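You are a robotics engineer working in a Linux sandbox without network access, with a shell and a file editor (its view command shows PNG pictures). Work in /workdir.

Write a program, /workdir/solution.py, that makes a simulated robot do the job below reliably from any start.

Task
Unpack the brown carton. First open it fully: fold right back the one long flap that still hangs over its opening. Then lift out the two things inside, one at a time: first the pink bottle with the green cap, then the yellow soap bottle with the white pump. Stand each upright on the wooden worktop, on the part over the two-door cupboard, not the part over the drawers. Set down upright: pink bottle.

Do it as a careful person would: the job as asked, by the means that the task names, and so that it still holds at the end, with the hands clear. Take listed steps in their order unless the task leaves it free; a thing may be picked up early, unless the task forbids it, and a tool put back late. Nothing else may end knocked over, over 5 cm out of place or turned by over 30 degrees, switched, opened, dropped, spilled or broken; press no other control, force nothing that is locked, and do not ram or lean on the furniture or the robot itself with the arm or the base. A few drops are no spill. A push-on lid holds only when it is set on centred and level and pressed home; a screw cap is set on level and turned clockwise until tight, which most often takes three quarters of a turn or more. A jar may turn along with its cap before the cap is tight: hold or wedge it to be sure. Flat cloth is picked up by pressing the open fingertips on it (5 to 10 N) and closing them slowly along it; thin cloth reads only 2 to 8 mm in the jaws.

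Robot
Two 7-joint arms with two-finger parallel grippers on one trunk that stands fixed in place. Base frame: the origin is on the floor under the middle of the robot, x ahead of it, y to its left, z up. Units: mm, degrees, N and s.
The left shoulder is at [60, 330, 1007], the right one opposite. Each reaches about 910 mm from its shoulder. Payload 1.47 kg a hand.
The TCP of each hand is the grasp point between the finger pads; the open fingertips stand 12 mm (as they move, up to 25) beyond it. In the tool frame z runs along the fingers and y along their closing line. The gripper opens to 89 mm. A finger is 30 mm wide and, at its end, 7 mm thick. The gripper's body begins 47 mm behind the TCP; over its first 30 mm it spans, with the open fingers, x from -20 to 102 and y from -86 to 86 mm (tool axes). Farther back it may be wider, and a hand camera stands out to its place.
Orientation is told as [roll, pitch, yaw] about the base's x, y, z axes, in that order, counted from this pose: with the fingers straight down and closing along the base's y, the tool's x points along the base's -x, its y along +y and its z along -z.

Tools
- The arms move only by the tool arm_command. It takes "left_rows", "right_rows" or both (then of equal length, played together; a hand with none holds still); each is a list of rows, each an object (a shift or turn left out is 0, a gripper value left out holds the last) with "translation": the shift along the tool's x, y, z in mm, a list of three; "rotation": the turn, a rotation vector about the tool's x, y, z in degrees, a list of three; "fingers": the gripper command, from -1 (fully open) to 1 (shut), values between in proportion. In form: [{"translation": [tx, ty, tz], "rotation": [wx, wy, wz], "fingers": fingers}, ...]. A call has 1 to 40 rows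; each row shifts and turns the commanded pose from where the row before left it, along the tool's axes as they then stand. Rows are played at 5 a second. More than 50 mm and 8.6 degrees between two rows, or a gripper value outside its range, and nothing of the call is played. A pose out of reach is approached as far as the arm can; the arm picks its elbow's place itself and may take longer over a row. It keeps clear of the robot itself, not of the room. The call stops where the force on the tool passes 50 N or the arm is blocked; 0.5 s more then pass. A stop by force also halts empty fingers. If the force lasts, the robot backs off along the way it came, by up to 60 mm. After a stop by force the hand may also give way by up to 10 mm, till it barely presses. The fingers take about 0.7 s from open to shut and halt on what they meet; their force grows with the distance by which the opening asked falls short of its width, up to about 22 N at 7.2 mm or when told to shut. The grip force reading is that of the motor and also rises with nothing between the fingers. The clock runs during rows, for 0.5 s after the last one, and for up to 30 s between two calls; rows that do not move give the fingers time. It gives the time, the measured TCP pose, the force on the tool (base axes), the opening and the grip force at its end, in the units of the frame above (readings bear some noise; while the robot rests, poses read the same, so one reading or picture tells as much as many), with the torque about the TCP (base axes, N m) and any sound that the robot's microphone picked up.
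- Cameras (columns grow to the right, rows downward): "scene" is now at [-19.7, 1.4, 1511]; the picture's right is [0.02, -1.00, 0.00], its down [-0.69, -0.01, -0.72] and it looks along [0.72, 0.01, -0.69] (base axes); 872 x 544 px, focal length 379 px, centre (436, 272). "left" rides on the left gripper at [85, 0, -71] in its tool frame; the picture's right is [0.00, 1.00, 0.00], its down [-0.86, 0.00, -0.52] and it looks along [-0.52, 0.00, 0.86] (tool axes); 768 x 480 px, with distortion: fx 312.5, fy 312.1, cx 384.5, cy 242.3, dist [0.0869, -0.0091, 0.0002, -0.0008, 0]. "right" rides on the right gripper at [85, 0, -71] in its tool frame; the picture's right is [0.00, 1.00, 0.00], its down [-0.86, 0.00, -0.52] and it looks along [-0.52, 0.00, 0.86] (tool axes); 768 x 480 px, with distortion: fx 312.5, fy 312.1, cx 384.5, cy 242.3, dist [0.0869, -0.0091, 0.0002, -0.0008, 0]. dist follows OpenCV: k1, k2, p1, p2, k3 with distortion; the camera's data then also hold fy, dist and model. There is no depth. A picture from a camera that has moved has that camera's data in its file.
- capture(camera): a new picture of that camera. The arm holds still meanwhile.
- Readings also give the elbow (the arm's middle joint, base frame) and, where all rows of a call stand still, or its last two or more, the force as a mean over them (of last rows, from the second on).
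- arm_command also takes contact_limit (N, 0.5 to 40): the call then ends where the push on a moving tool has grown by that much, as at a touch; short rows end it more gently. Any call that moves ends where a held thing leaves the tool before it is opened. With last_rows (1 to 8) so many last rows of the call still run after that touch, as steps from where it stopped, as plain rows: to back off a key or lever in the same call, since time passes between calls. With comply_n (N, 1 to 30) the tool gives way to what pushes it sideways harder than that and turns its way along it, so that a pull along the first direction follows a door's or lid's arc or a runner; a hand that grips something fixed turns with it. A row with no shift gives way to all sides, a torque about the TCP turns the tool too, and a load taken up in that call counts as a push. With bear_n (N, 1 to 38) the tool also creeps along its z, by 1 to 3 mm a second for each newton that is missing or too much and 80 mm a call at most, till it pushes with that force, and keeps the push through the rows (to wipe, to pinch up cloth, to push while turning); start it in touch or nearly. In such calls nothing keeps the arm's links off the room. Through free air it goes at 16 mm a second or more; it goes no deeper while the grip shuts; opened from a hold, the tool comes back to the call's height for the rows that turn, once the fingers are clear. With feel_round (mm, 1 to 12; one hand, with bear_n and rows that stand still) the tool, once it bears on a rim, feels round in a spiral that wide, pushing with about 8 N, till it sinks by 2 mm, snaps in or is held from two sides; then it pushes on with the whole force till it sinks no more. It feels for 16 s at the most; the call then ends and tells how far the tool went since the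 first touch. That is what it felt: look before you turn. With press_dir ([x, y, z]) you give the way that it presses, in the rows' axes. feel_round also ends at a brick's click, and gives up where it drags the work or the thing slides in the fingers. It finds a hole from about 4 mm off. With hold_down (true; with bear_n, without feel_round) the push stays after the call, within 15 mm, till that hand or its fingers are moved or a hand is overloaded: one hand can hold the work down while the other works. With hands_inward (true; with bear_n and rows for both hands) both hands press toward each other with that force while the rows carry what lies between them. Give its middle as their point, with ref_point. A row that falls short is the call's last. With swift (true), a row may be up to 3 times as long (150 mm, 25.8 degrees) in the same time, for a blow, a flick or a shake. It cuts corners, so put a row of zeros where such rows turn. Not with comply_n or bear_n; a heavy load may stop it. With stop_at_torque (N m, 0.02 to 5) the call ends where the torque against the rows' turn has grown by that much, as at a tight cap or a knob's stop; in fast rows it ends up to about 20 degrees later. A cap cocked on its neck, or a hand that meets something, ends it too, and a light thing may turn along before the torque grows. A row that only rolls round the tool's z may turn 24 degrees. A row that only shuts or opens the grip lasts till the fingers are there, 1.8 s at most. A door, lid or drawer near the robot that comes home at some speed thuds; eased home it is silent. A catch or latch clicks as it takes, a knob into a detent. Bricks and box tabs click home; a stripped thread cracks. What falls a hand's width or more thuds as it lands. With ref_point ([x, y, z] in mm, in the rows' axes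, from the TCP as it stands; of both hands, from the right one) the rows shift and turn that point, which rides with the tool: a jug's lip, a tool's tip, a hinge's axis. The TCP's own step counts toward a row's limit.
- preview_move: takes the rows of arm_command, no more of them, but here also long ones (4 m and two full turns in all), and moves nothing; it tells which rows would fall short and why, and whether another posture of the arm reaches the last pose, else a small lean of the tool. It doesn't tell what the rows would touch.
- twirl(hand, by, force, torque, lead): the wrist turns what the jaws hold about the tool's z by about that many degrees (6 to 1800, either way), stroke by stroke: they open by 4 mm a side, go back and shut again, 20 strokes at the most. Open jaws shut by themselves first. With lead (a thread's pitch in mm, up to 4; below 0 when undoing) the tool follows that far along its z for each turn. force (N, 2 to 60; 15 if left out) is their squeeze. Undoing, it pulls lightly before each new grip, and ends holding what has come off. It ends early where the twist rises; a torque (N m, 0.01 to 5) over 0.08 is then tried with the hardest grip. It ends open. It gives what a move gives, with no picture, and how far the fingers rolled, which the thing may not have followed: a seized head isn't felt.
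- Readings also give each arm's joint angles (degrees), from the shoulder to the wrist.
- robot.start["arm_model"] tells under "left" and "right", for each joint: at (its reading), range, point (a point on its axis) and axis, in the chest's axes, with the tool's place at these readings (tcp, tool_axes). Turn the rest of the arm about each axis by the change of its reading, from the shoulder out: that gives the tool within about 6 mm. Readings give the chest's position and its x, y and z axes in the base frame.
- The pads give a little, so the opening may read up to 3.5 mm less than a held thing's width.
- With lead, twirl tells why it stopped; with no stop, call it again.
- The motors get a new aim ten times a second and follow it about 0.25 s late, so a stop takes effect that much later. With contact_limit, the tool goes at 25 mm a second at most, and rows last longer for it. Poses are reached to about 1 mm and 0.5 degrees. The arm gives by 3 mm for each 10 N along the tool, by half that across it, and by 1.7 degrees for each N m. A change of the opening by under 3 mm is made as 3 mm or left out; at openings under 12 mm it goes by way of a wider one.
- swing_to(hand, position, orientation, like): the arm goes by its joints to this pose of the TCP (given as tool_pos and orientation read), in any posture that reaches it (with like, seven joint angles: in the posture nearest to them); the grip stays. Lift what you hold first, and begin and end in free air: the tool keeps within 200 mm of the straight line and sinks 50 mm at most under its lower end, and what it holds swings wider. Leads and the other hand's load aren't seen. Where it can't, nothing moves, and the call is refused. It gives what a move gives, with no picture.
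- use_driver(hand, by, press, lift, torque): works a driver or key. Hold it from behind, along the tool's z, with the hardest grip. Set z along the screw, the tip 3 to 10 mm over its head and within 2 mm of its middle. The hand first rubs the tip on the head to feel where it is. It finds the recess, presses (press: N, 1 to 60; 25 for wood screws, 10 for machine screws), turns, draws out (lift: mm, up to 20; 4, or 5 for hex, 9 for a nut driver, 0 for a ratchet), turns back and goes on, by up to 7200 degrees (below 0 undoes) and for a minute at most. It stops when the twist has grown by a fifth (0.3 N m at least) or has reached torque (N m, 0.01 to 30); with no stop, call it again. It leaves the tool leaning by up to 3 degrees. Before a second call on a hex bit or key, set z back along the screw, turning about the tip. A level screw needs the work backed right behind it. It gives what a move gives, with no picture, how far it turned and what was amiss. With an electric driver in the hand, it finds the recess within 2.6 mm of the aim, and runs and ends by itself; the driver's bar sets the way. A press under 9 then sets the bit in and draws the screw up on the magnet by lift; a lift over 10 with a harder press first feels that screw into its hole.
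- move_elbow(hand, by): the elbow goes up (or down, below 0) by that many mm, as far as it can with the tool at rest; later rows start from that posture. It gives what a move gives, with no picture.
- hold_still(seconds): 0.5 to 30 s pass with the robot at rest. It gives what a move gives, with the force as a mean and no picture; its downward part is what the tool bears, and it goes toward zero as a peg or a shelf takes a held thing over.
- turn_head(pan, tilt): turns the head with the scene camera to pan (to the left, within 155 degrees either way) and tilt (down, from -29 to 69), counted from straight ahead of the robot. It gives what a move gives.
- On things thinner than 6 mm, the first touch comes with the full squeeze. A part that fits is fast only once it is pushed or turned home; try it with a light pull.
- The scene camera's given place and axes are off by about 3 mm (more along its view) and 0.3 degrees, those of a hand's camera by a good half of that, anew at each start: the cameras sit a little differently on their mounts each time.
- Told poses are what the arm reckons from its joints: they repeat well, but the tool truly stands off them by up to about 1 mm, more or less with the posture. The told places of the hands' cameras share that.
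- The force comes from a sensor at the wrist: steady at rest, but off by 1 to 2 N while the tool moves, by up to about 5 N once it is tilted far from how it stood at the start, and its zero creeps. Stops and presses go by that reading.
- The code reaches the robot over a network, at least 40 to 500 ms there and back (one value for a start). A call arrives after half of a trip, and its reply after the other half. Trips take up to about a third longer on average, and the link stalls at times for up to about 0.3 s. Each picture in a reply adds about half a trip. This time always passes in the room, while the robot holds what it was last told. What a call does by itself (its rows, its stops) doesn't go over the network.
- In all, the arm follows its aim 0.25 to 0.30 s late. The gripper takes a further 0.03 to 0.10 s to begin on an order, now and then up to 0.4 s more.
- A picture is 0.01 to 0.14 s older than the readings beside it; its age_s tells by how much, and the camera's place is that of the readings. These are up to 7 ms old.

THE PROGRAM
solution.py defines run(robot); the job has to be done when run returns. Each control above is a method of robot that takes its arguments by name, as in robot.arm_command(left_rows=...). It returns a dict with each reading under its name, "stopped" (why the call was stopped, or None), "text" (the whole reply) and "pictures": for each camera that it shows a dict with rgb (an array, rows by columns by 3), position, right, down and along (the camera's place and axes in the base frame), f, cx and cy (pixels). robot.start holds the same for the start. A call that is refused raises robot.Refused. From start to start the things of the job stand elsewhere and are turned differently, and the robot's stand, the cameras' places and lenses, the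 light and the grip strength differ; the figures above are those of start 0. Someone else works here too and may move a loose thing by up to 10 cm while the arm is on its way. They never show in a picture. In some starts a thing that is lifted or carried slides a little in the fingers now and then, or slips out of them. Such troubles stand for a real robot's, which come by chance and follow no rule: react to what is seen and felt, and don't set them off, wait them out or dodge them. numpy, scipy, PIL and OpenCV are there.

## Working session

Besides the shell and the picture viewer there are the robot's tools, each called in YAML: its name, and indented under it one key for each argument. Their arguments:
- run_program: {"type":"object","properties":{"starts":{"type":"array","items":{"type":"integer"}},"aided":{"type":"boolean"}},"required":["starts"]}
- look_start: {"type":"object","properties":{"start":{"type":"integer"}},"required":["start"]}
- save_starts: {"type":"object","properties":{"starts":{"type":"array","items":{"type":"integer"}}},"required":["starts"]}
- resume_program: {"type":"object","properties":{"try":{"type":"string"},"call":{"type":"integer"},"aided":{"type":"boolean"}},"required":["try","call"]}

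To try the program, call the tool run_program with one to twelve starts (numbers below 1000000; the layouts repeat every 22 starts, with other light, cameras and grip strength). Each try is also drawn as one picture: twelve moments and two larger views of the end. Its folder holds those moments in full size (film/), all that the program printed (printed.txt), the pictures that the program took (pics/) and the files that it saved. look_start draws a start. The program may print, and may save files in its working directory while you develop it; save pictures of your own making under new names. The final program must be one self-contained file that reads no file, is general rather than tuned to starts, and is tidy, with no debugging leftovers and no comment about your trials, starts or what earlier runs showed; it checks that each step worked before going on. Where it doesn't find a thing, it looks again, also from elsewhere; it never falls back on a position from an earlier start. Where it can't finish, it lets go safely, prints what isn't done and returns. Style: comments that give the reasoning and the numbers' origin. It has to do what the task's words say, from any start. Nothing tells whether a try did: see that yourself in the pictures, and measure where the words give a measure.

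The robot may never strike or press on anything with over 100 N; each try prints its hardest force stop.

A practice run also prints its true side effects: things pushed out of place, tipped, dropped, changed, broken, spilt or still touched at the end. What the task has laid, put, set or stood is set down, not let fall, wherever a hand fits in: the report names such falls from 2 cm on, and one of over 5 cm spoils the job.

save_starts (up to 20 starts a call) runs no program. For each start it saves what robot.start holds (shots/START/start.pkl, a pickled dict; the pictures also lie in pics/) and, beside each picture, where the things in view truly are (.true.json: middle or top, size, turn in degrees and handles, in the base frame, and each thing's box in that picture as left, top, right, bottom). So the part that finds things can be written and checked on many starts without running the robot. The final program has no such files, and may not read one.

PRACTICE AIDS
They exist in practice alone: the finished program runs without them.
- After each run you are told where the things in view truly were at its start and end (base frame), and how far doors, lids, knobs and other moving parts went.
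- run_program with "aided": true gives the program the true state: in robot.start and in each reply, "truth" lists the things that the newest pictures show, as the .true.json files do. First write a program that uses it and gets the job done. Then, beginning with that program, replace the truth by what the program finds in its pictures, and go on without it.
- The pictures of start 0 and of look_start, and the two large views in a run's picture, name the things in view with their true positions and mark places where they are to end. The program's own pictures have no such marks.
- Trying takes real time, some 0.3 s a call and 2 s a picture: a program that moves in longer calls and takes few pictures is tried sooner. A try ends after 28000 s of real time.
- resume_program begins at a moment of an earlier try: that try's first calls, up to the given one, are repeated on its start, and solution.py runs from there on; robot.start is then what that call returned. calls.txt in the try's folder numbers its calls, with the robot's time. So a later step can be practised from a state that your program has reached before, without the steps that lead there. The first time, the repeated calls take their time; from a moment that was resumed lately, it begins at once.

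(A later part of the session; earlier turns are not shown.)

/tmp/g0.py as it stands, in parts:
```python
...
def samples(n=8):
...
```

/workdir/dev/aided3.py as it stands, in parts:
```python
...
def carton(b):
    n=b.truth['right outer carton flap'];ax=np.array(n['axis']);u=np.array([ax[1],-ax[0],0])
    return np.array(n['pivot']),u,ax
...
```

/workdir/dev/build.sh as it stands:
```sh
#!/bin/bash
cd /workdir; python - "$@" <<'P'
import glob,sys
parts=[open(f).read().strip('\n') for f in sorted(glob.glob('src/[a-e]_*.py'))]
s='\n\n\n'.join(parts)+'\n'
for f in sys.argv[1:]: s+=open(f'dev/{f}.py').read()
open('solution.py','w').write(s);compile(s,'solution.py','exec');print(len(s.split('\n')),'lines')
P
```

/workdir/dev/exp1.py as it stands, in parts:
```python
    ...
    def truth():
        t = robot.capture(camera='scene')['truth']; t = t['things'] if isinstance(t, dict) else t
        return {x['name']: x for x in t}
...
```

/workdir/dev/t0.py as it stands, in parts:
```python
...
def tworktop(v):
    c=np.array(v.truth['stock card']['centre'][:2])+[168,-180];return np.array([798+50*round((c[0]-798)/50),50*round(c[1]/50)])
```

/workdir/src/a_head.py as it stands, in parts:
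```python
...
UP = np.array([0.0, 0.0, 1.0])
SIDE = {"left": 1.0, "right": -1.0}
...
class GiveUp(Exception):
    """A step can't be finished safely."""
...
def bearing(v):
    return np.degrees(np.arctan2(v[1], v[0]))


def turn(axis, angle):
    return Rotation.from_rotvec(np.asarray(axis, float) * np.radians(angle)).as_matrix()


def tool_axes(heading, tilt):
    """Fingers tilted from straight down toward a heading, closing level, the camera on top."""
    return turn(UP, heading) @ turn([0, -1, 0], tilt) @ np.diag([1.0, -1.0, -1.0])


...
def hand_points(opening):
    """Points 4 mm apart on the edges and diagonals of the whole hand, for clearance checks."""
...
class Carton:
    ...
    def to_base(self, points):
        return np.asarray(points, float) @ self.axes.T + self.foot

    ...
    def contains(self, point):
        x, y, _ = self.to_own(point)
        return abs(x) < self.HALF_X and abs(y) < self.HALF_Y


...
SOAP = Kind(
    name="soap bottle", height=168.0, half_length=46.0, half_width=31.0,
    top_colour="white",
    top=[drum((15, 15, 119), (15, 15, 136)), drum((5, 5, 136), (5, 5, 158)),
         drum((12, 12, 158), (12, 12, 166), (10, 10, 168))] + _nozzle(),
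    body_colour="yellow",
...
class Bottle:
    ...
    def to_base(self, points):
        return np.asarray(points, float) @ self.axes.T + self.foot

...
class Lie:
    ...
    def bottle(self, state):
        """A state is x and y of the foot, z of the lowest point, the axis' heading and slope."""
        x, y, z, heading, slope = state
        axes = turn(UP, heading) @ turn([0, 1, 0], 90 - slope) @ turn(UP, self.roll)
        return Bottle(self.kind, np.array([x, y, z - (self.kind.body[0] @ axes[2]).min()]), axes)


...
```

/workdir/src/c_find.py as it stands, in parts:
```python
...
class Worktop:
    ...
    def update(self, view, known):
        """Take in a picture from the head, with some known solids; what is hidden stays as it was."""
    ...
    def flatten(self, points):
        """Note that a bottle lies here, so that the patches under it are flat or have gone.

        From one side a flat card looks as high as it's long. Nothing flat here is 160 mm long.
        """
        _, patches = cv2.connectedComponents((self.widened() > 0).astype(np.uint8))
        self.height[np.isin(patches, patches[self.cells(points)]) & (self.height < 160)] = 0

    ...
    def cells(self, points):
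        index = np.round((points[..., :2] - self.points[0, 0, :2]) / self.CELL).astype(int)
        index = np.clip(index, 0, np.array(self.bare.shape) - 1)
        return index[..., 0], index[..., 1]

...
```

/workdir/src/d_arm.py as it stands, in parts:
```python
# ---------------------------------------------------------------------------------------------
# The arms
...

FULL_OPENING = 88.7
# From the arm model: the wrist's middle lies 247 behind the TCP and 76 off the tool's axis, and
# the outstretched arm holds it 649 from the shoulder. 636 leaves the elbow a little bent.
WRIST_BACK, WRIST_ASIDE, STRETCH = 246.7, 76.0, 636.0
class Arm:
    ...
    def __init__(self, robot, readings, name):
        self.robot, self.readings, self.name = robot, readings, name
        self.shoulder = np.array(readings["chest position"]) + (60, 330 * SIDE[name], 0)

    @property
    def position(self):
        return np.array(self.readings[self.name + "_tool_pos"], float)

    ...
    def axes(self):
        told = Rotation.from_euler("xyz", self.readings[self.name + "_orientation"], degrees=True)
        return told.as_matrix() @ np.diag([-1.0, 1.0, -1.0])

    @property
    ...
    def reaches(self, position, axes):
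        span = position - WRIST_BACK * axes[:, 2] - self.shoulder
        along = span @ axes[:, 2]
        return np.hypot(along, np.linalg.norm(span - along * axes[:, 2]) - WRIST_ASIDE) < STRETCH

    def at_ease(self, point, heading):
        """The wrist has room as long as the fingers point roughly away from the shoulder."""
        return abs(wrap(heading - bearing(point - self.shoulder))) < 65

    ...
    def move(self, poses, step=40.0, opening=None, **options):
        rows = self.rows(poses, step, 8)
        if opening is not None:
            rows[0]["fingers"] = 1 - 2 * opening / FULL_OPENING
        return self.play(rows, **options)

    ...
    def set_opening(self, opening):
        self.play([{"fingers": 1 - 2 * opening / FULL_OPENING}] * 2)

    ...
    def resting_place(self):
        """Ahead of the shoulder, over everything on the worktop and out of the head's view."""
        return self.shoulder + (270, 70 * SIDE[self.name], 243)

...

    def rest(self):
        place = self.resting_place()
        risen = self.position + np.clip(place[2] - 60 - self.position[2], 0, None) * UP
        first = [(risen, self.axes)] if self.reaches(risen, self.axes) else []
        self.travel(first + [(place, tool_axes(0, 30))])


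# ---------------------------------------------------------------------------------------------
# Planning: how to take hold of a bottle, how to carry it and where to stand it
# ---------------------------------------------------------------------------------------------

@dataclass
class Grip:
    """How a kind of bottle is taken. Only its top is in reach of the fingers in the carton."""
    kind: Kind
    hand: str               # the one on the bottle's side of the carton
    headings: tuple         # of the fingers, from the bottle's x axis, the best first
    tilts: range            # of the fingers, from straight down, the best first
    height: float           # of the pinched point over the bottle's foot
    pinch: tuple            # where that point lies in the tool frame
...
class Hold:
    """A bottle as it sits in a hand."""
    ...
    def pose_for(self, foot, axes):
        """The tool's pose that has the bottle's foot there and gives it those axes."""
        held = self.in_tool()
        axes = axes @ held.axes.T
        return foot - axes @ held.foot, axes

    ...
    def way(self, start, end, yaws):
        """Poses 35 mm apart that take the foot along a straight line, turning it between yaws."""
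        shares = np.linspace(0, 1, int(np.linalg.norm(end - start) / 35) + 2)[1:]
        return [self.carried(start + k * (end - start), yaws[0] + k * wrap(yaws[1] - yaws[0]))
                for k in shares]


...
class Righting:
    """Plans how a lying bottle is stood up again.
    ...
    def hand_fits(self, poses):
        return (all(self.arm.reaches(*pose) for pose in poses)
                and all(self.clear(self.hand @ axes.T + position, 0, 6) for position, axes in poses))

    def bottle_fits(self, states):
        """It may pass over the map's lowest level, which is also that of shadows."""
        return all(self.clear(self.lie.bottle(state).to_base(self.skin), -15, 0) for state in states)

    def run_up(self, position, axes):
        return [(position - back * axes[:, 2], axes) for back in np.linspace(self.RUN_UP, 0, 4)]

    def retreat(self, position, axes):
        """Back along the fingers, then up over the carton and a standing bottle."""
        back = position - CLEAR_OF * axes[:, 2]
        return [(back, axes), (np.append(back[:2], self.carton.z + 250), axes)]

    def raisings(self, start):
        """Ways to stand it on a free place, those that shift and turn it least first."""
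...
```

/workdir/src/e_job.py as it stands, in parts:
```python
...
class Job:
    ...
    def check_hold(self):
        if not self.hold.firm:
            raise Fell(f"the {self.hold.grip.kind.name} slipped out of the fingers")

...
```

run_program:
  starts: [145,146,147,148]
  aided: true

```text
start 145: the program ran to its end; ended at 111 s after 55 calls; force stops 0; side effects: stamp was pushed out of place; picture: runs/023_start145/film.png
truly, at the start (base frame, mm): right outer carton flap middle [776.0, 20.0, 1076.0], turned to 35.0 degrees (shut 0.0, open 170.0); conditioner bottle middle [730.0, 70.0, 972.0], turned 0.0 degrees; hand soap bottle middle [730.0, -30.0, 945.0], turned 0.0 degrees; left outer carton flap middle [616.0, 20.0, 1060.0], turned to 170.0 degrees (shut 0.0, open 170.0); front inner carton flap middle [730.0, -131.0, 1056.0], turned to 170.0 degrees (shut 0.0, open 170.0); soap pump middle [724.0, -34.0, 1033.0], slid to -0.0 (shut 0.0, open 13.0)
truly, at the end (base frame, mm): right outer carton flap middle [844.0, 20.0, 1060.0], turned to 170.0 degrees (shut 0.0, open 170.0); conditioner bottle middle [738.0, 261.0, 967.0], turned -116.0 degrees; hand soap bottle middle [730.0, -30.0, 945.0], turned 0.0 degrees; rubber stamp middle [591.0, 478.0, 909.0], turned -72.0 degrees; conditioner bottle flip lid middle [738.0, 261.0, 1070.0], turned to -0.0 degrees (shut 0.0, open 150.0)
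truly, parts that move: right outer carton flap turns from 0 (shut) to 170 (open) degrees: 35 at the start, 35 to 170 on the way, 170 at the end; left outer carton flap turns from 0 (shut) to 170 (open) degrees: 170 at the start, 170 to 170 on the way, 170 at the end; front inner carton flap turns from 0 (shut) to 170 (open) degrees: 170 at the start, 170 to 170 on the way, 170 at the end; soap pump slides from 0 (shut) to 13 (open) mm: -0 at the start, -0 to -0 on the way, -0 at the end; conditioner bottle flip lid turns from 0 (shut) to 150 (open) degrees: -0 at the start, -0 to 0.2 on the way, -0 at the end; rear inner carton flap turns from 0 (shut) to 170 (open) degrees: 170 at the start, 170 to 170 on the way, 170 at the end; spray bottle trigger turns from 0 (shut) to 20 (open) degrees: -0 at the start, -0 to -0 on the way, -0 at the end; ink pad lid turns from 0 (shut) to 180 (open) degrees: 180 at the start, 180 to 180 on the way, 180 at the end
TESTDROP pink bottle 0 [745. 206. 924.] 182
Looking for it, as the pink bottle slipped out of the fingers.
While letting go: the left hand didn't get there: out of reach.
Stopped, as the left hand didn't get there: out of reach. Not done: stand the pink bottle on the worktop; stand the soap bottle on the worktop.

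start 146: the program ran to its end; ended at 150 s after 77 calls; force stops 0; side effects: hand soap tipped; hand soap on the floor; picture: runs/023_start146/film.png
truly, at the start (base frame, mm): right outer carton flap middle [735.0, -50.0, 1076.0], turned to 35.0 degrees (shut 0.0, open 170.0); conditioner bottle middle [689.0, 0.0, 972.0], turned 0.0 degrees; supply cupboard worktop top [848.0, 50.0, 870.0], turned -90.0 degrees; hand soap bottle middle [689.0, -100.0, 945.0], turned 0.0 degrees; left outer carton flap middle [575.0, -50.0, 1060.0], turned to 170.0 degrees (shut 0.0, open 170.0); rear inner carton flap middle [689.0, 101.0, 1056.0], turned to 170.0 degrees (shut 0.0, open 170.0); front inner carton flap middle [689.0, -201.0, 1056.0], turned to 170.0 degrees (shut 0.0, open 170.0); conditioner bottle flip lid middle [689.0, 0.0, 1075.0], turned to -0.0 degrees (shut 0.0, open 150.0); soap pump middle [683.0, -104.0, 1033.0], slid to -0.0 (shut 0.0, open 13.0)
truly, at the end (base frame, mm): right outer carton flap middle [803.0, -50.0, 1060.0], turned to 170.0 degrees (shut 0.0, open 170.0); conditioner bottle middle [803.0, 191.0, 967.0], turned 12.0 degrees; supply cupboard worktop top [848.0, 50.0, 870.0], turned -90.0 degrees; hand soap bottle middle [363.0, -717.0, 28.0], turned -99.0 degrees
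truly, parts that move: right outer carton flap turns from 0 (shut) to 170 (open) degrees: 35 at the start, 35 to 170 on the way, 170 at the end; left outer carton flap turns from 0 (shut) to 170 (open) degrees: 170 at the start, 170 to 170 on the way, 170 at the end; rear inner carton flap turns from 0 (shut) to 170 (open) degrees: 170 at the start, 170 to 170 on the way, 170 at the end; front inner carton flap turns from 0 (shut) to 170 (open) degrees: 170 at the start, 170 to 170 on the way, 170 at the end; conditioner bottle flip lid turns from 0 (shut) to 150 (open) degrees: -0 at the start, -0 to -0 on the way, -0 at the end; soap pump slides from 0 (shut) to 13 (open) mm: -0 at the start, -0 to -0 on the way, -0 at the end; spray bottle trigger turns from 0 (shut) to 20 (open) degrees: -0 at the start, -0 to -0 on the way, -0 at the end; ink pad lid turns from 0 (shut) to 180 (open) degrees: 180 at the start, 180 to 180 on the way, 180 at the end
TESTDROP pink bottle 0 [804. 186. 913.] 197
Looking for it, as the pink bottle slipped out of the fingers.
Looking for it, as the soap bottle slipped out of the fingers.
Stopped, as the soap bottle isn't seen standing in the carton. Not done: stand the soap bottle on the worktop.

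start 147: the program ran to its end; ended at 124 s after 79 calls; force stops 0; side effects: hand soap tipped; hand soap on the floor; hand soap was dropped, not set down; conditioner bottle was let fall 5 cm into its place; picture: runs/023_start147/film.png
truly, at the start (base frame, mm): right outer carton flap middle [654.0, -50.0, 1076.0], turned to 35.0 degrees (shut 0.0, open 170.0); conditioner bottle middle [608.0, 0.0, 972.0], turned 0.0 degrees; hand soap bottle middle [608.0, -100.0, 945.0], turned 0.0 degrees; left outer carton flap middle [494.0, -50.0, 1060.0], turned to 170.0 degrees (shut 0.0, open 170.0); front inner carton flap middle [608.0, -201.0, 1056.0], turned to 170.0 degrees (shut 0.0, open 170.0); soap pump middle [602.0, -104.0, 1033.0], slid to -0.0 (shut 0.0, open 13.0); conditioner bottle flip lid middle [608.0, 0.0, 1075.0], turned to -0.0 degrees (shut 0.0, open 150.0); rear inner carton flap middle [608.0, 101.0, 1056.0], turned to 170.0 degrees (shut 0.0, open 170.0); printed carton middle [608.0, -50.0, 961.0], turned 0.0 degrees
truly, at the end (base frame, mm): right outer carton flap middle [722.0, -50.0, 1060.0], turned to 170.0 degrees (shut 0.0, open 170.0); conditioner bottle middle [759.0, 190.0, 967.0], turned 12.0 degrees; supply cupboard worktop top [798.0, 50.0, 870.0], turned -90.0 degrees; hand soap bottle middle [269.0, -1055.0, 28.0], turned 133.0 degrees; front inner carton flap middle [608.0, -201.0, 1056.0], turned to 170.0 degrees (shut 0.0, open 170.0); left outer carton flap middle [494.0, -50.0, 1060.0], turned to 170.0 degrees (shut 0.0, open 170.0)
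truly, parts that move: right outer carton flap turns from 0 (shut) to 170 (open) degrees: 35 at the start, 35 to 170 on the way, 170 at the end; left outer carton flap turns from 0 (shut) to 170 (open) degrees: 170 at the start, 170 to 170 on the way, 170 at the end; front inner carton flap turns from 0 (shut) to 170 (open) degrees: 170 at the start, 170 to 170 on the way, 170 at the end; soap pump slides from 0 (shut) to 13 (open) mm: -0 at the start, -0 to -0 on the way, -0 at the end; conditioner bottle flip lid turns from 0 (shut) to 150 (open) degrees: -0 at the start, -0 to 0.1 on the way, -0 at the end; rear inner carton flap turns from 0 (shut) to 170 (open) degrees: 170 at the start, 170 to 170 on the way, 170 at the end; spray bottle trigger turns from 0 (shut) to 20 (open) degrees: -0 at the start, -0 to -0 on the way, -0 at the end; ink pad lid turns from 0 (shut) to 180 (open) degrees: 180 at the start, 180 to 180 on the way, 180 at the end
TESTDROP pink bottle 0 [762. 178. 925.] 193
Looking for it, as the pink bottle slipped out of the fingers.
TESTDROP soap bottle 0 [ 622. -251.  933.] -25
Looking for it, as the soap bottle slipped out of the fingers.
Stopped, as the soap bottle isn't seen standing in the carton. Not done: stand the soap bottle on the worktop.

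start 148: the program ran to its end; ended at 125 s after 55 calls; force stops 0; side effects: conditioner bottle was let fall 4 cm into its place; picture: runs/023_start148/film.png
truly, at the start (base frame, mm): right outer carton flap middle [678.0, 0.0, 1076.0], turned to 35.0 degrees (shut 0.0, open 170.0); conditioner bottle middle [632.0, 50.0, 972.0], turned 0.0 degrees; hand soap bottle middle [632.0, -50.0, 945.0], turned 0.0 degrees; left outer carton flap middle [518.0, 0.0, 1060.0], turned to 170.0 degrees (shut 0.0, open 170.0); rear inner carton flap middle [632.0, 151.0, 1056.0], turned to 170.0 degrees (shut 0.0, open 170.0); conditioner bottle flip lid middle [632.0, 50.0, 1075.0], turned to -0.0 degrees (shut 0.0, open 150.0); soap pump middle [626.0, -54.0, 1033.0], slid to -0.0 (shut 0.0, open 13.0); front inner carton flap middle [632.0, -151.0, 1056.0], turned to 170.0 degrees (shut 0.0, open 170.0); printed carton middle [632.0, 0.0, 961.0], turned 0.0 degrees
truly, at the end (base frame, mm): right outer carton flap middle [746.0, 0.0, 1060.0], turned to 170.0 degrees (shut 0.0, open 170.0); conditioner bottle middle [729.0, 262.0, 967.0], turned -106.0 degrees; supply cupboard worktop top [798.0, 100.0, 870.0], turned -90.0 degrees; hand soap bottle middle [632.0, -50.0, 945.0], turned 0.0 degrees; rear inner carton flap middle [632.0, 151.0, 1056.0], turned to 170.0 degrees (shut 0.0, open 170.0); conditioner bottle flip lid middle [728.0, 262.0, 1070.0], turned to -0.0 degrees (shut 0.0, open 150.0); front inner carton flap middle [632.0, -151.0, 1056.0], turned to 170.0 degrees (shut 0.0, open 170.0)
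truly, parts that move: right outer carton flap turns from 0 (shut) to 170 (open) degrees: 35 at the start, 35 to 170 on the way, 170 at the end; left outer carton flap turns from 0 (shut) to 170 (open) degrees: 170 at the start, 170 to 170 on the way, 170 at the end; rear inner carton flap turns from 0 (shut) to 170 (open) degrees: 170 at the start, 170 to 170 on the way, 170 at the end; conditioner bottle flip lid turns from 0 (shut) to 150 (open) degrees: -0 at the start, -0 to 0.1 on the way, -0 at the end; soap pump slides from 0 (shut) to 13 (open) mm: -0 at the start, -0 to -0 on the way, -0 at the end; front inner carton flap turns from 0 (shut) to 170 (open) degrees: 170 at the start, 170 to 170 on the way, 170 at the end; spray bottle trigger turns from 0 (shut) to 20 (open) degrees: -0 at the start, -0 to -0 on the way, -0 at the end; ink pad lid turns from 0 (shut) to 180 (open) degrees: 180 at the start, 180 to 180 on the way, 180 at the end
TESTDROP pink bottle 0 [750. 190. 922.] 188
Looking for it, as the pink bottle slipped out of the fingers.
While letting go: the left hand didn't get there: out of reach.
Stopped, as the left hand didn't get there: out of reach. Not done: stand the pink bottle on the worktop; stand the soap bottle on the worktop.
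```

```bash
cd /workdir; for r in 145 148; do echo == $r; sed -n '/search_worktop/,$p' runs/023_start$r/log.txt | cut -c1-250; done; echo == 146; grep -n -B12 -A3 'left the tool' runs/023_start146/log.txt | cut -c1-280 | tail -22
```

```text
== 145
search_worktop<stand_up l 10 t 71.1 [692.8, 271.3, 1182.1] [-0.4, 44.9, 174.5] F [0.0, 0.1, 0.1] op 88.7 q [  2   1   3 101  -1  33   0] 
search_worktop<stand_up capture {'camera': 'left'}
     find_fallen roll 90 [735.4 237.6 873.1 107.6   0. ] 2.67s
can_follow<plan preview_move SHORT
can_follow<plan preview_move ok
     plan 0.2s
     handling [673.7 417.6 908.4] z [0.3, 0.08, -0.95] goal [734.  265.  873.1 -27.4  90. ]
raise_bottle<stand_up l 12 t 78.5 [661.4, 412.6, 946.0] [-17.8, 1.1, 107.3] F [-0.1, -0.1, 0.1] op 62.0 q [ -6  16  -2 107  -2  40 -78] 
take<raise_bottle l 4 t 80.7 [673.2, 417.5, 907.9] [-17.8, 1.1, 107.4] F [0.0, -0.3, 0.1] op 62.0 q [ -6  20  -2 106  -2  36 -78] 
set_opening<take l 2 t 82.6 [673.2, 417.5, 908.0] [-17.8, 1.2, 107.4] F [-0.2, 0.0, 0.2] op 41.2 q [ -6  20  -2 106  -2  36 -78] 
raise_bottle<stand_up l 28 t 97.0 [724.0, 274.3, 1083.1] [11.4, -88.8, -56.7] F [-0.2, 0.1, -2.9] op 40.9 q [ -58   78   90   77 -176  -26  -82] 
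feel_down<raise_bottle l 22 t 99.7 [725.0, 275.2, 1068.1] [-3.8, -88.9, -42.0] F [-0.2, 0.0, -2.9] op 40.9 q [ -58   76   82   78 -158  -27  -98] stopped in row 10 (left hand): the force on the tool changed by as much as was asked; the commanded pose
set_opening<release l 2 t 101.0 [725.0, 275.2, 1068.2] [-3.6, -89.0, -42.2] F [-0.1, 0.0, 0.3] op 62.0 q [ -58   76   82   78 -158  -27  -98] 
back_off<release l 4 t 102.6 [675.2, 325.0, 1069.5] [-2.5, -89.0, -43.0] F [0.0, 0.1, 0.4] op 62.0 q [ -70   74   81   89 -151  -30 -105] 
raise_bottle<stand_up l 2 t 103.8 [675.3, 324.8, 1123.0] [-3.3, -88.9, -42.3] F [-0.2, -0.1, 0.3] op 62.0 q [ -69   66   81   86 -147  -33 -100] 
rest<stand_up l 22 t 108.6 [372.4, 389.4, 1242.7] [16.1, 21.4, -163.6] F [-0.2, 0.0, 0.4] op 62.0 q [-147   14  138   80 -176  -88 -175] 
rest<let_go l 4 t 109.7 [371.4, 388.7, 1242.8] [16.2, 21.3, -163.6] F [0.0, 0.0, 0.4] op 62.0 q [-147   14  139   80 -176  -88 -175] 
rest<let_go r 2 t 110.8 [329.8, -400.2, 1250.3] [0.0, 30.2, -179.7] F [-0.1, 0.1, -0.1] op 88.7 q [  0 -53  -9 120  -4  82  -8] 
== 148
search_worktop<stand_up l 10 t 80.8 [690.4, 254.9, 1179.3] [0.1, 45.0, 173.4] F [0.0, -0.1, 0.0] op 88.7 q [  2   0   5 102   0  32   0] 
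search_worktop<stand_up capture {'camera': 'left'}
     find_fallen roll 90 [748.1 217.  870.  117.    0. ] 2.80s
can_follow<plan preview_move SHORT
can_follow<plan preview_move ok
     plan 0.3s
     handling [656.5 387.6 904.9] z [0.38, -0.1, -0.92] goal [732. 259. 870. -18.  90.]
raise_bottle<stand_up l 11 t 88.6 [641.1, 392.7, 942.3] [-18.6, 14.1, 111.8] F [-0.2, 0.1, -0.1] op 61.9 q [ -5  10  -3 116  17  33 -86] 
take<raise_bottle l 5 t 91.2 [656.6, 387.4, 904.8] [-18.6, 14.0, 112.3] F [-0.3, 0.4, 0.1] op 61.9 q [ -5  16  -2 115  18  28 -87] 
set_opening<take l 2 t 94.3 [657.1, 387.0, 905.1] [-18.5, 14.0, 112.3] F [-1.2, 0.9, 0.4] op 40.8 q [ -4  16  -2 115  18  28 -86] 
raise_bottle<stand_up l 28 t 108.9 [721.0, 267.8, 1083.1] [-1.3, -75.0, -34.5] F [-0.9, -0.4, -2.9] op 40.8 q [   4   32  -26   94  -73  -59 -119] 
feel_down<raise_bottle l 22 t 112.2 [721.3, 267.1, 1068.2] [1.0, -75.1, -37.2] F [-0.2, -0.4, -1.7] op 40.8 q [   4   33  -25   96  -71  -60 -122] stopped in row 12 (left hand): the force on the tool changed by as much as was asked; the commanded pos
set_opening<release l 2 t 113.9 [721.2, 267.0, 1068.1] [0.8, -75.1, -37.1] F [-0.4, -0.4, 0.7] op 61.9 q [   4   33  -25   96  -71  -60 -122] 
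back_off<release l 4 t 115.6 [666.1, 306.5, 1086.0] [1.2, -75.1, -37.2] F [-0.5, -0.5, 0.5] op 61.9 q [   2   24  -28  107  -75  -64 -125] 
raise_bottle<stand_up l 1 t 116.8 [666.4, 307.1, 1119.9] [1.0, -75.1, -37.0] F [-0.4, -0.8, 0.8] op 61.9 q [   2   22  -29  102  -80  -63 -118] 
rest<stand_up l 22 t 121.7 [368.4, 388.4, 1243.3] [14.9, 23.6, -162.5] F [-0.5, 0.1, 0.8] op 61.9 q [  21  -15  -30   82 -176  -86 -175] 
rest<let_go l 4 t 123.1 [367.9, 388.1, 1243.2] [14.8, 23.4, -162.4] F [-0.3, 0.0, 0.1] op 61.9 q [  21  -15  -30   82 -176  -86 -175] 
rest<let_go r 2 t 125.2 [328.7, -399.9, 1250.2] [0.1, 30.2, -179.9] F [-0.2, 0.1, 0.6] op 88.7 q [-112   70  161  116  -45  107   34] 
== 146
52-carry<_drop_carry l 15 t 61.3 [793.4, 197.5, 1118.1] [-0.6, 35.6, 141.1] F [0.3, 0.0, -0.1] op 40.7 q [ 17  36 -21  56  36  62 -45] 
53:_drop_carry<carry_to l 3 t 62.0 [794.0, 197.3, 1115.1] [1.0, 36.3, 142.1] F [0.2, 0.1, -0.6] op 0.0 q [ 16  36 -20  57  38  62 -46] stopped in row 1 (left hand): the held thing left the tool; the commanded pose is now the measured one
54-set_opening<_drop_carry l 2 t 63.9 [793.9, 197.2, 1115.2] [1.1, 36.3, 142.1] F [0.1, -0.1, -0.2] op 69.9 q [ 16  36 -20  57  38  62 -46] 
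55-set_opening<release l 2 t 65.2 [793.9, 197.2, 1115.2] [1.1, 36.3, 142.1] F [0.2, -0.1, -0.3] op 84.0 q [ 16  36 -20  57  38  62 -46] 
56-back_off<release l 4 t 67.0 [761.5, 224.2, 1171.6] [1.0, 36.4, 142.1] F [0.1, -0.1, 0.0] op 84.0 q [ 15  29 -21  58  36  68 -45] 
--
73-     fit_top [688.4 -97.9 877.6] yaw 0.6 0.91 0.06s
74-     plan_grasp [ 689.7  -96.2 1025.4] heading 51 tilt 12 gap 10.8 0.31s
75-reach_for<unpack r 5 t 88.9 [681.9, -105.6, 1084.2] [-0.2, 12.1, -129.6] F [0.0, -0.1, 0.2] op 42.4 q [ 28  34 -18  55  18  83 -38] 
76-reach_for<unpack capture {'camera': 'right'}
77-     fit_top [688.5 -99.9 877.6] yaw -0.2 0.91 0.02s
78-     fit_top [688.6 -98.7 877.6] yaw -0.2 0.89 0.04s
79-     plan_place [ 650.  -318.   872.6] yaw -26 room 68 0.32s
80-take<unpack r 6 t 92.8 [689.6, -97.1, 1025.4] [0.1, 11.8, -129.5] F [-0.2, -0.1, 0.0] op 42.4 q [ 29  34 -18  65  17  73 -39] 
81-set_opening<take r 2 t 94.5 [689.7, -97.4, 1025.5] [0.1, 11.8, -129.5] F [0.6, -0.1, 0.6] op 30.4 q [ 29  34 -18  65  17  74 -39] 
82-lift<unpack r 4 t 96.1 [690.0, -97.4, 1075.7] [0.1, 11.7, -129.5] F [-0.1, 0.1, -3.8] op 30.4 q [ 27  37 -17  52  17  84 -37] 
83-lift<unpack r 5 t 98.0 [653.4, -110.2, 1250.8] [8.0, 24.5, -126.9] F [-0.5, 0.3, -2.9] op 30.4 q [ 27  23 -16  48  15  85 -36] 
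84-deliver<unpack capture {'camera': 'scene'}
85:carry<_drop_carry r 15 t 102.5 [651.9, -317.1, 1060.6] [0.3, 11.9, -155.4] F [-0.1, 0.3, 0.0] op 0.0 q [ 22  15 -26  88  13  69 -31] stopped in row 15 (right hand): the held thing left the tool; the commanded pose is now the measured one
86-set_opening<release r 2 t 104.0 [651.8, -317.3, 1060.6] [0.3, 11.9, -155.4] F [0.0, 0.4, 0.2] op 55.6 q [ 22  15 -26  88  12  69 -31] 
87-back_off<release r 4 t 105.6 [638.5, -322.6, 1128.9] [0.4, 11.9, -155.4] F [0.1, -0.2, -0.2] op 55.6 q [ 20  14 -26  78  12  79 -30] 
88-rest<stand_up r 11 t 109.5 [330.3, -400.2, 1250.4] [0.0, 30.1, -179.8] F [-0.1, 0.2, 0.1] op 55.6 q [ 12 -55 -13 120 -11  84   0] 
```

View /workdir/runs/023_start148/film.png

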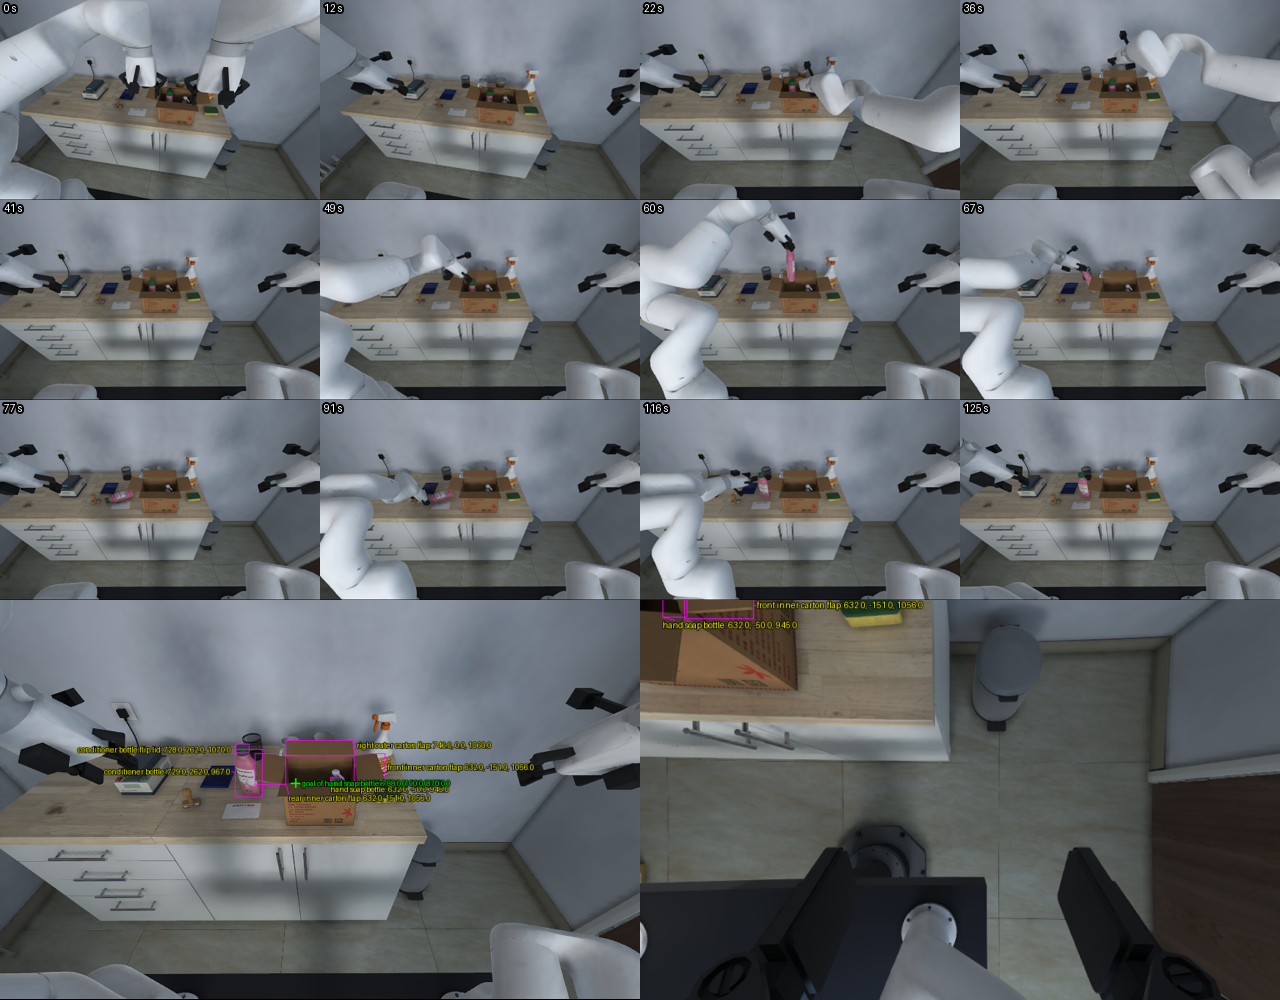

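```bash
cd /workdir; for f in runs/*/log.txt; do grep -H 'left the tool' $f | sed -E 's/runs\///; s/\/log.txt//; s/ q \[[^]]*\]//; s/: the held.*//' | cut -c1-200; done; echo; grep -h '^rest<' runs/017*/log.txt runs/015*/log.txt runs/009*/log.txt | sed -E 's/^rest<([a-z_]+) (.).* q (\[[^]]*\]).*/\2 \3/' | awk '{s=$0; gsub(/[][]/," ",s); split(s,a," "); if (a[2]>45||a[2]<-45||a[4]>45||a[4]<-45) n++; t++} END{print n,t}'
```

```text
006_start9: left t 47.8 p [723.1, 87.8, 1169.8] err [  26.4   -9.6 -117.2] o [0.0, 34.8, 130.4] F [-0.2, -0.3, 0.1] M [-0.01, 0.0, 0.07] op 0.0 22.2 stop stopped in row 5 (left hand)
007_start2: right t 87.9 p [668.3, -148.1, 1102.9] err [  24.6    7.6 -135. ] o [0.2, 12.1, -130.0] F [0.4, 0.3, -0.5] M [-0.04, 0.05, 0.0] op 0.0 22.2 stop stopped in row 4 (right hand)
007_start7: right t 73.4 p [675.1, -54.0, 1117.7] err [  25.   11. -121.] o [2.2, 16.4, -129.2] F [0.1, -0.1, 0.1] M [0.01, 0.02, 0.0] op 0.0 20.3 stop stopped in row 5 (right hand)
009_start103:lift<unpack l 11 t 50.6 [602.1, 7.0, 1154.6] [-0.1, 34.9, 128.0] F [-0.4, -0.6, 0.1] op 0.0 stopped in row 5 (left hand)
009_start103:lift<unpack r 11 t 98.4 [594.1, -102.3, 1245.3] [2.9, 16.8, -128.6] F [0.0, -0.7, -0.6] op 0.0 stopped in row 11 (right hand)
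009_start105:carry<set_down l 8 t 56.5 [579.6, 309.7, 1126.3] [-0.2, 35.0, 152.5] F [-0.6, -1.3, 0.4] op 0.0 stopped in row 8 (left hand)
009_start109:lift<unpack r 11 t 81.8 [722.5, -112.7, 1243.8] [10.0, 35.0, -125.1] F [0.2, -0.3, -0.5] op 0.0 stopped in row 11 (right hand)
015_start109:lift<unpack l 3 t 47.7 [750.6, 7.4, 1115.2] [-0.2, 34.9, 129.0] F [-0.1, -0.3, 0.2] op 0.0 stopped in row 3 (left hand)
015_start109:carry<set_down l 8 t 71.5 [583.3, 351.8, 1193.2] [0.2, 35.1, 156.6] F [-0.1, -0.2, -0.2] op 0.0 stopped in row 5 (left hand)
017_start121:lift<unpack r 4 t 85.6 [601.4, -149.3, 1074.4] [0.2, 11.7, -129.4] F [0.4, 0.2, -0.2] op 0.0 stopped in row 4 (right hand)
017_start121:lift<unpack r 4 t 99.5 [600.1, -146.3, 1074.0] [0.1, 11.8, -127.5] F [0.4, 0.1, 0.1] op 0.0 stopped in row 4 (right hand)
017_start129:set_down<deliver l 14 t 51.3 [729.1, 209.4, 1111.4] [0.2, 35.3, 142.7] F [0.6, -0.4, -0.3] op 29.9 stopped in row 1 (left hand)
017_start129:carry<carry_to r 15 t 92.1 [596.0, -323.4, 1142.4] [0.3, 12.4, -158.3] F [0.1, -0.3, -0.2] op 0.0 stopped in row 13 (right hand)
023_start146:_drop_carry<carry_to l 3 t 62.0 [794.0, 197.3, 1115.1] [1.0, 36.3, 142.1] F [0.2, 0.1, -0.6] op 0.0 stopped in row 1 (left hand)
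023_start146:carry<_drop_carry r 15 t 102.5 [651.9, -317.1, 1060.6] [0.3, 11.9, -155.4] F [-0.1, 0.3, 0.0] op 0.0 stopped in row 15 (right hand)

 133
```

```bash
cd /workdir; ls runs/023_start146/film runs/023_start146/pics | tr '\n' ' '; tail -32 runs/023_start146/calls.txt | cut -c1-150 | head -14
```

```text
runs/023_start146/film: 00_0s.png 01_15s.png 02_27s.png 03_39s.png 04_52s.png 05_71s.png 06_81s.png 07_89s.png 08_98s.png 09_110s.png 10_128s.png 11_150s.png  runs/023_start146/pics: 000_left.json 000_left.png 000_right.json 000_right.png 000_scene.json 000_scene.png 010_scene.json 010_scene.png 012_right.json 012_right.png 015_right.json 015_right.png 023_right.json 023_right.png 025_scene.json 025_scene.png 026_scene.json 026_scene.png 028_left.json 028_left.png 031_left.json 031_left.png 035_left.json 035_left.png 037_left.json 037_left.png 039_left.json 039_left.png 040_scene.json 040_scene.png 049_scene.json 049_scene.png 051_left.json 051_left.png 054_scene.json 054_scene.png 055_scene.json 055_scene.png 057_right.json 057_right.png 060_right.json 060_right.png 066_scene.json 066_scene.png 073_scene.json 073_scene.png 075_right.json 075_right.png 078_right.json 078_right.png 080_right.json 080_right.png 083_right.json 083_right.png 085_right.json 085_right.png 088_right.json 088_right.png 090_right.json 090_right.png 092_right.json 092_right.png 46 85.7 s arm_command
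47 85.9 s capture
48 88.9 s arm_command
49 89.1 s capture
50 92.8 s arm_command
51 94.5 s arm_command
52 96.1 s arm_command
53 98.0 s arm_command
54 98.2 s capture
55 102.5 s arm_command
56 104.0 s arm_command
57 105.6 s arm_command
58 109.5 s arm_command
59 109.8 s capture
```

```bash
cd /workdir; cat > /tmp/g2.py <<'E'
exec(open('/tmp/g0.py').read())
from collections import Counter
def relays(self,start,stations):
    lie,lying=self.lie,self.lie.bottle(start);along=turn(UP,start[3])[:,0]
    grasps=[]
    for (height,width,leans),cant in product(stations,(0,18,-18)):
        grip=replace(self.grip,height=height,width=width,opening=min(width+22,FULL_OPENING))
        for lean in leans:
            axes=turn(along,cant)@tool_axes(start[3]+180*(lean<0),abs(lean))
            way_in=self.run_up(lying.to_base(height*UP)-axes@grip.pinch,axes)
            hand=np.vstack([hand_points(grip.opening)[::3],self.hand[-72:]])
            keep=self.hand;self.hand=hand
            if self.hand_fits(way_in): grasps.append((grip,hand,way_in))
            self.hand=keep
    if not grasps: return 'nograsp'
    mid=0.4*lie.kind.height
    m0=lying.to_base(mid*UP)
    places=self.places[np.argsort(np.linalg.norm(self.places[:,:2]-m0[:2],axis=1))[:120:5]]
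    opts=sorted(product(places,range(-135,181,45)),key=lambda o:np.linalg.norm((o[0]-m0)[:2])+abs(o[1]))
    for place,spin in opts:
        def at(k):
            h=start[3]+k*spin;m=m0+k*(place-m0)
            return np.array([*(m[:2]-mid*turn(UP,h)[:2,0]),start[2],h,start[4]])
        states=[at(k) for k in np.linspace(0,1,7)[1:]]
        up=[s+(0,0,LIFT,0,0) for s in states]
        if not self.bottle_fits(up+states[-1:]): continue
        for grip,hand,way_in in grasps:
            hold=Hold(self.arm,grip,lying,way_in[-1]);way=[hold.pose_for(b.foot,b.axes) for b in map(lie.bottle,up+states[-1:])]
            keep=self.hand;self.hand=hand;ok=self.hand_fits(way+self.retreat(*way[-1])) and self.arm.at_ease(way[-1][0],bearing(way[-1][1][:,0])) | True;self.hand=keep
            if ok:
                if any(self.raisings(states[-1])): return 'shift'
                break
    return 'nogoal'
import sys
LIFT=float(sys.argv[1]);CARD=int(sys.argv[2]);ST={'pink bottle':[(80,76,(1,30,50,-30))],'soap bottle':eval(sys.argv[3])}
C=Counter();tm=[]
for r,arm,grip,lie,w,c,st,v in samples(5):
    R=Righting(arm,grip,lie,w,c)
    if CARD:
        _,P=cv2.connectedComponents((w.height>0).astype(np.uint8));k=P[w.cells(np.array(v.truth['stock card']['centre']))]
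        if k and (P==k).sum()<1200: w.height[P==k]=0
    w.flatten(lie.bottle(st).to_base(R.skin))
    t=time.time();how='raise' if next(R.raisings(st),None) else relays(R,st,ST[lie.kind.name]);tm.append(time.time()-t)
    C[lie.kind.name[:4],how]+=1
print(sys.argv[1:],sorted(C.items()),round(np.max(tm),1),round(np.mean(tm),1))
E
nproc; (python /tmp/g2.py 20 0 "[(95,76,(1,30,50,-20))]" & python /tmp/g2.py 20 1 "[(95,76,(1,30,50,-20))]" & python /tmp/g2.py 80 0 "[(95,76,(1,30,50,-20))]" & python /tmp/g2.py 20 0 "[(131,30,(20,40))]" & wait)
```

```text
2
['20', '0', '[(95,76,(1,30,50,-20))]'] [(('pink', 'nogoal'), 4), (('pink', 'nograsp'), 8), (('pink', 'raise'), 34), (('pink', 'shift'), 4), (('soap', 'nogoal'), 21), (('soap', 'raise'), 17), (('soap', 'shift'), 12)] 2.2 0.4
['20', '0', '[(131,30,(20,40))]'] [(('pink', 'nogoal'), 4), (('pink', 'nograsp'), 8), (('pink', 'raise'), 34), (('pink', 'shift'), 4), (('soap', 'nogoal'), 12), (('soap', 'nograsp'), 12), (('soap', 'raise'), 17), (('soap', 'shift'), 9)] 2.9 0.4
['80', '0', '[(95,76,(1,30,50,-20))]'] [(('pink', 'nogoal'), 3), (('pink', 'nograsp'), 8), (('pink', 'raise'), 34), (('pink', 'shift'), 5), (('soap', 'nogoal'), 24), (('soap', 'raise'), 17), (('soap', 'shift'), 9)] 2.3 0.4Traceback (most recent call last):
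  File "/tmp/g2.py", line 40, in <module>
    _,P=cv2.connectedComponents((w.height>0).astype(np.uint8));k=P[w.cells(np.array(v.truth['stock card']['centre']))]
                                                                                    ~~~~~~~^^^^^^^^^^^^^^
KeyError: 'stock card'
```

```bash
cd /workdir; ls runs/023_start145/film runs/023_start145/pics | tr '\n' ' '; python - <<'E'
import cv2,glob,numpy as np
fs=sorted(glob.glob('runs/023_start145/film/*.png'))[4:]
ims=[cv2.resize(cv2.imread(f)[120:300,180:500],None,fx=1.25,fy=1.25) for f in fs]
h=sorted(glob.glob('runs/023_start145/pics/*left.png'))[-1]
top=np.vstack([np.hstack(ims[:4]),np.hstack(ims[4:8])])
b=cv2.imread(h);pad=np.zeros((480,top.shape[1],3),np.uint8);pad[:,:768]=b
cv2.imwrite('/tmp/f1.png',np.vstack([top,pad]))
E
```

```text
runs/023_start145/film: 00_0s.png 01_12s.png 02_19s.png 03_26s.png 04_36s.png 05_42s.png 06_54s.png 07_67s.png 08_74s.png 09_81s.png 10_103s.png 11_111s.png  runs/023_start145/pics: 000_left.json 000_left.png 000_right.json 000_right.png 000_scene.json 000_scene.png 010_scene.json 010_scene.png 012_right.json 012_right.png 015_right.json 015_right.png 023_right.json 023_right.png 025_scene.json 025_scene.png 026_scene.json 026_scene.png 028_left.json 028_left.png 031_left.json 031_left.png 035_left.json 035_left.png 037_left.json 037_left.png 039_left.json 039_left.png 040_scene.json 040_scene.png 049_scene.json 049_scene.png 051_left.json 051_left.png 
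```

View /tmp/f1.png

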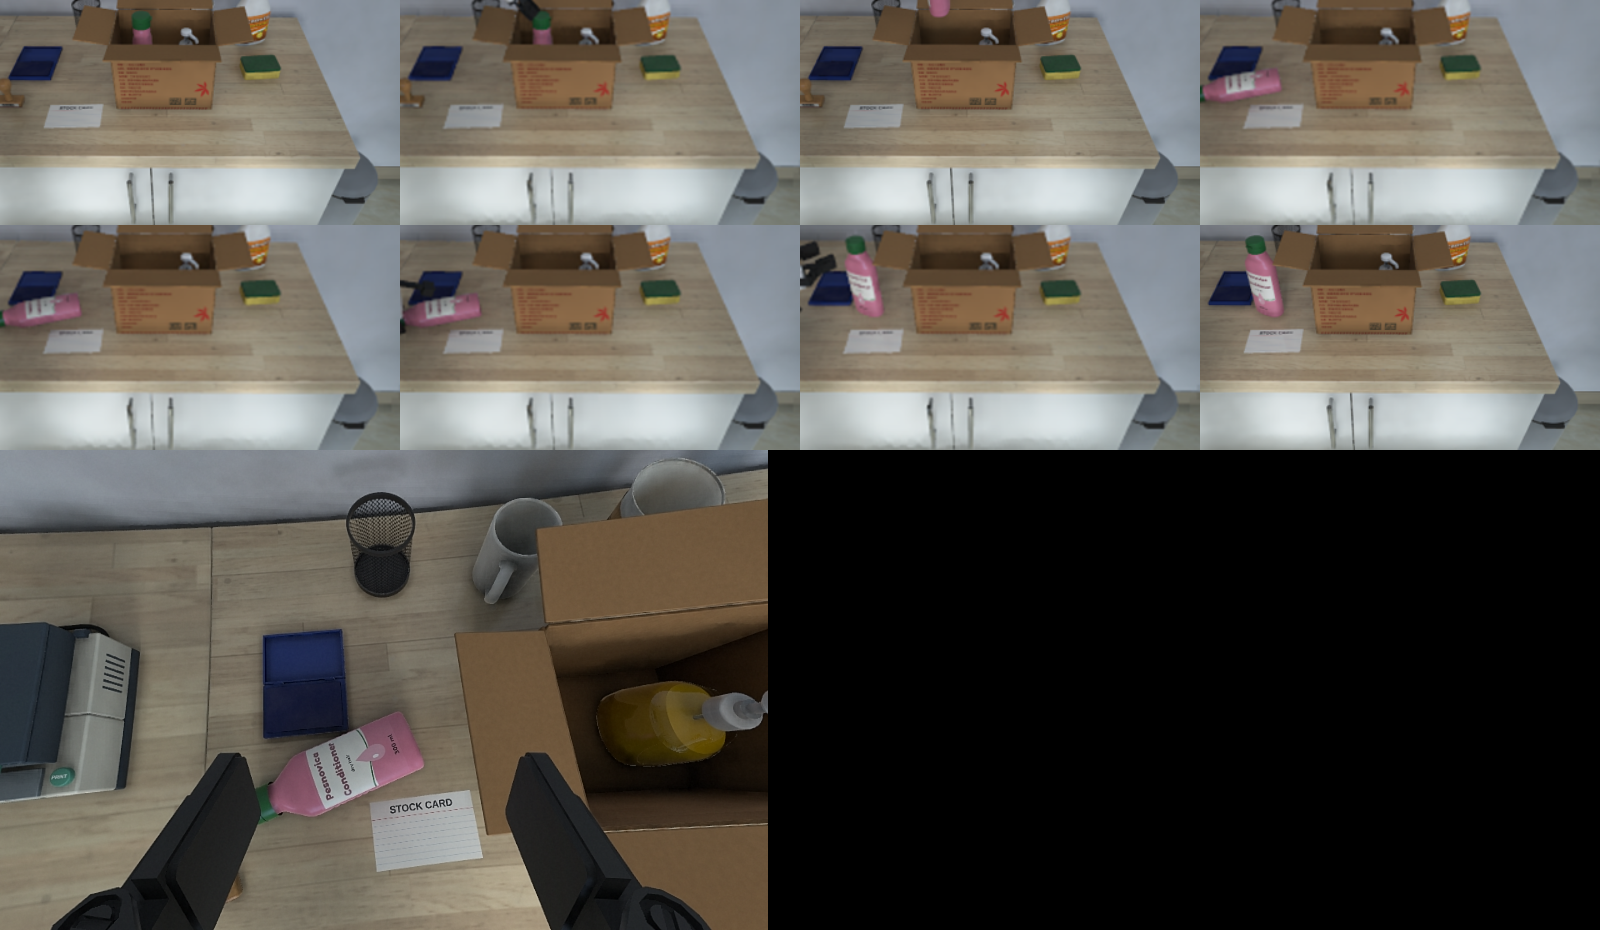

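```bash
cd /workdir; python - <<'E'
s=open('/workdir/src/d_arm.py').read()
old=s[s.index("    def rest(self):"):s.index("# ----------",s.index("    def rest(self):"))]
new='''    def rest(self):
        place, axes = self.resting_place(), tool_axes(0, 30)
        risen = self.position + np.clip(place[2] - 60 - self.position[2], 0, None) * UP
        first = [(risen, self.axes)] if self.reaches(risen, self.axes) else []
        stopped = self.move(first + [(place, axes)])
        short = np.linalg.norm(self.position - place) > 15
        if short and self.position[2] < place[2] - 80:
            raise GiveUp(f"the {self.name} hand can't be taken away: {stopped or 'out of reach'}")
        if self.usual_joints is None:
            self.usual_joints = self.joints
        elif short or self.joints[5] < 0:
            # The wrist has flipped over and is near its stops. Up here there's room to swing back.
            orientation = Rotation.from_matrix(axes @ TOLD_AXES).as_euler("xyz", degrees=True)
            self.readings.update(self.robot.swing_to(hand=self.name, position=place.tolist(),
                                                     orientation=orientation.tolist(),
                                                     like=self.usual_joints))


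'''
s=s.replace(old,new)
s=s.replace('''        return told.as_matrix() @ np.diag([-1.0, 1.0, -1.0])
''','''        return told.as_matrix() @ TOLD_AXES

    @property
    def joints(self):
        return list(self.readings[self.name + "_joint angles"])
''')
s=s.replace('''FULL_OPENING = 88.7
''','''FULL_OPENING = 88.7
TOLD_AXES = np.diag([-1.0, 1.0, -1.0])      # the tool's axes where its orientation reads zero
''')
s=s.replace('''(60, 330 * SIDE[name], 0)
''','''(60, 330 * SIDE[name], 0)
        self.usual_joints = None    # as they stand the first time that it rests
''')
open('/workdir/src/d_arm.py','w').write(s)
E
cat > dev/toppletest.py <<'E'


# ---- dev: topple each bottle gently once, after it has touched down, to exercise the recovery ----
import os
_rng = np.random.default_rng(int.from_bytes(os.urandom(4), 'little'))
_set_down, _dropped = Job.set_down, set()
def _topple(self, foot, yaw):
    hold = self.hold; kind = hold.grip.kind; arm = hold.arm
    if kind.name in _dropped or self.carton.contains(foot):
        return _set_down(self, foot, yaw)
    _dropped.add(kind.name)
    if kind is SOAP:
        yaw = _rng.uniform(-85, -60); heading = yaw - 90; foot = foot + (45, 15, 0); tilt = 40
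    else:
        yaw = _rng.uniform(45, 60); heading = yaw + 90; tilt = 22; foot = foot + (0, 30, 0)
    _set_down(self, foot, yaw)
    pivot = foot + (kind.half_width - 3) * turn(UP, heading)[:, 0]; ax = turn(UP, heading)[:, 1]
    p, a = arm.position, arm.axes
    arm.move([(pivot + turn(ax, t) @ (p - pivot) + 2 * UP, turn(ax, t) @ a) for t in np.linspace(0, tilt, 6)[1:]])
    arm.set_opening(88)
    print('TESTDROP', kind.name, np.round(foot), round(heading))
    self.readings[arm.name + '_opening'] = 0.0
    self.check_hold()
Job.set_down = _topple
_raisings, _seen = Righting.raisings, set()
def _plan_slide_first(self, start, _plan=Righting.plan):
    if self.lie.kind.name not in _seen and SLIDE_FIRST:
        _seen.add(self.lie.kind.name)
        self.raisings = lambda s: iter(()) if s is start else _raisings(self, s)
        try: return _plan(self, start)
        except GiveUp: del self.raisings
    return _plan(self, start)
Righting.plan = _plan_slide_first
SLIDE_FIRST = True
E
dev/build.sh toppletest logwrap
```

```text
1662 lines
```

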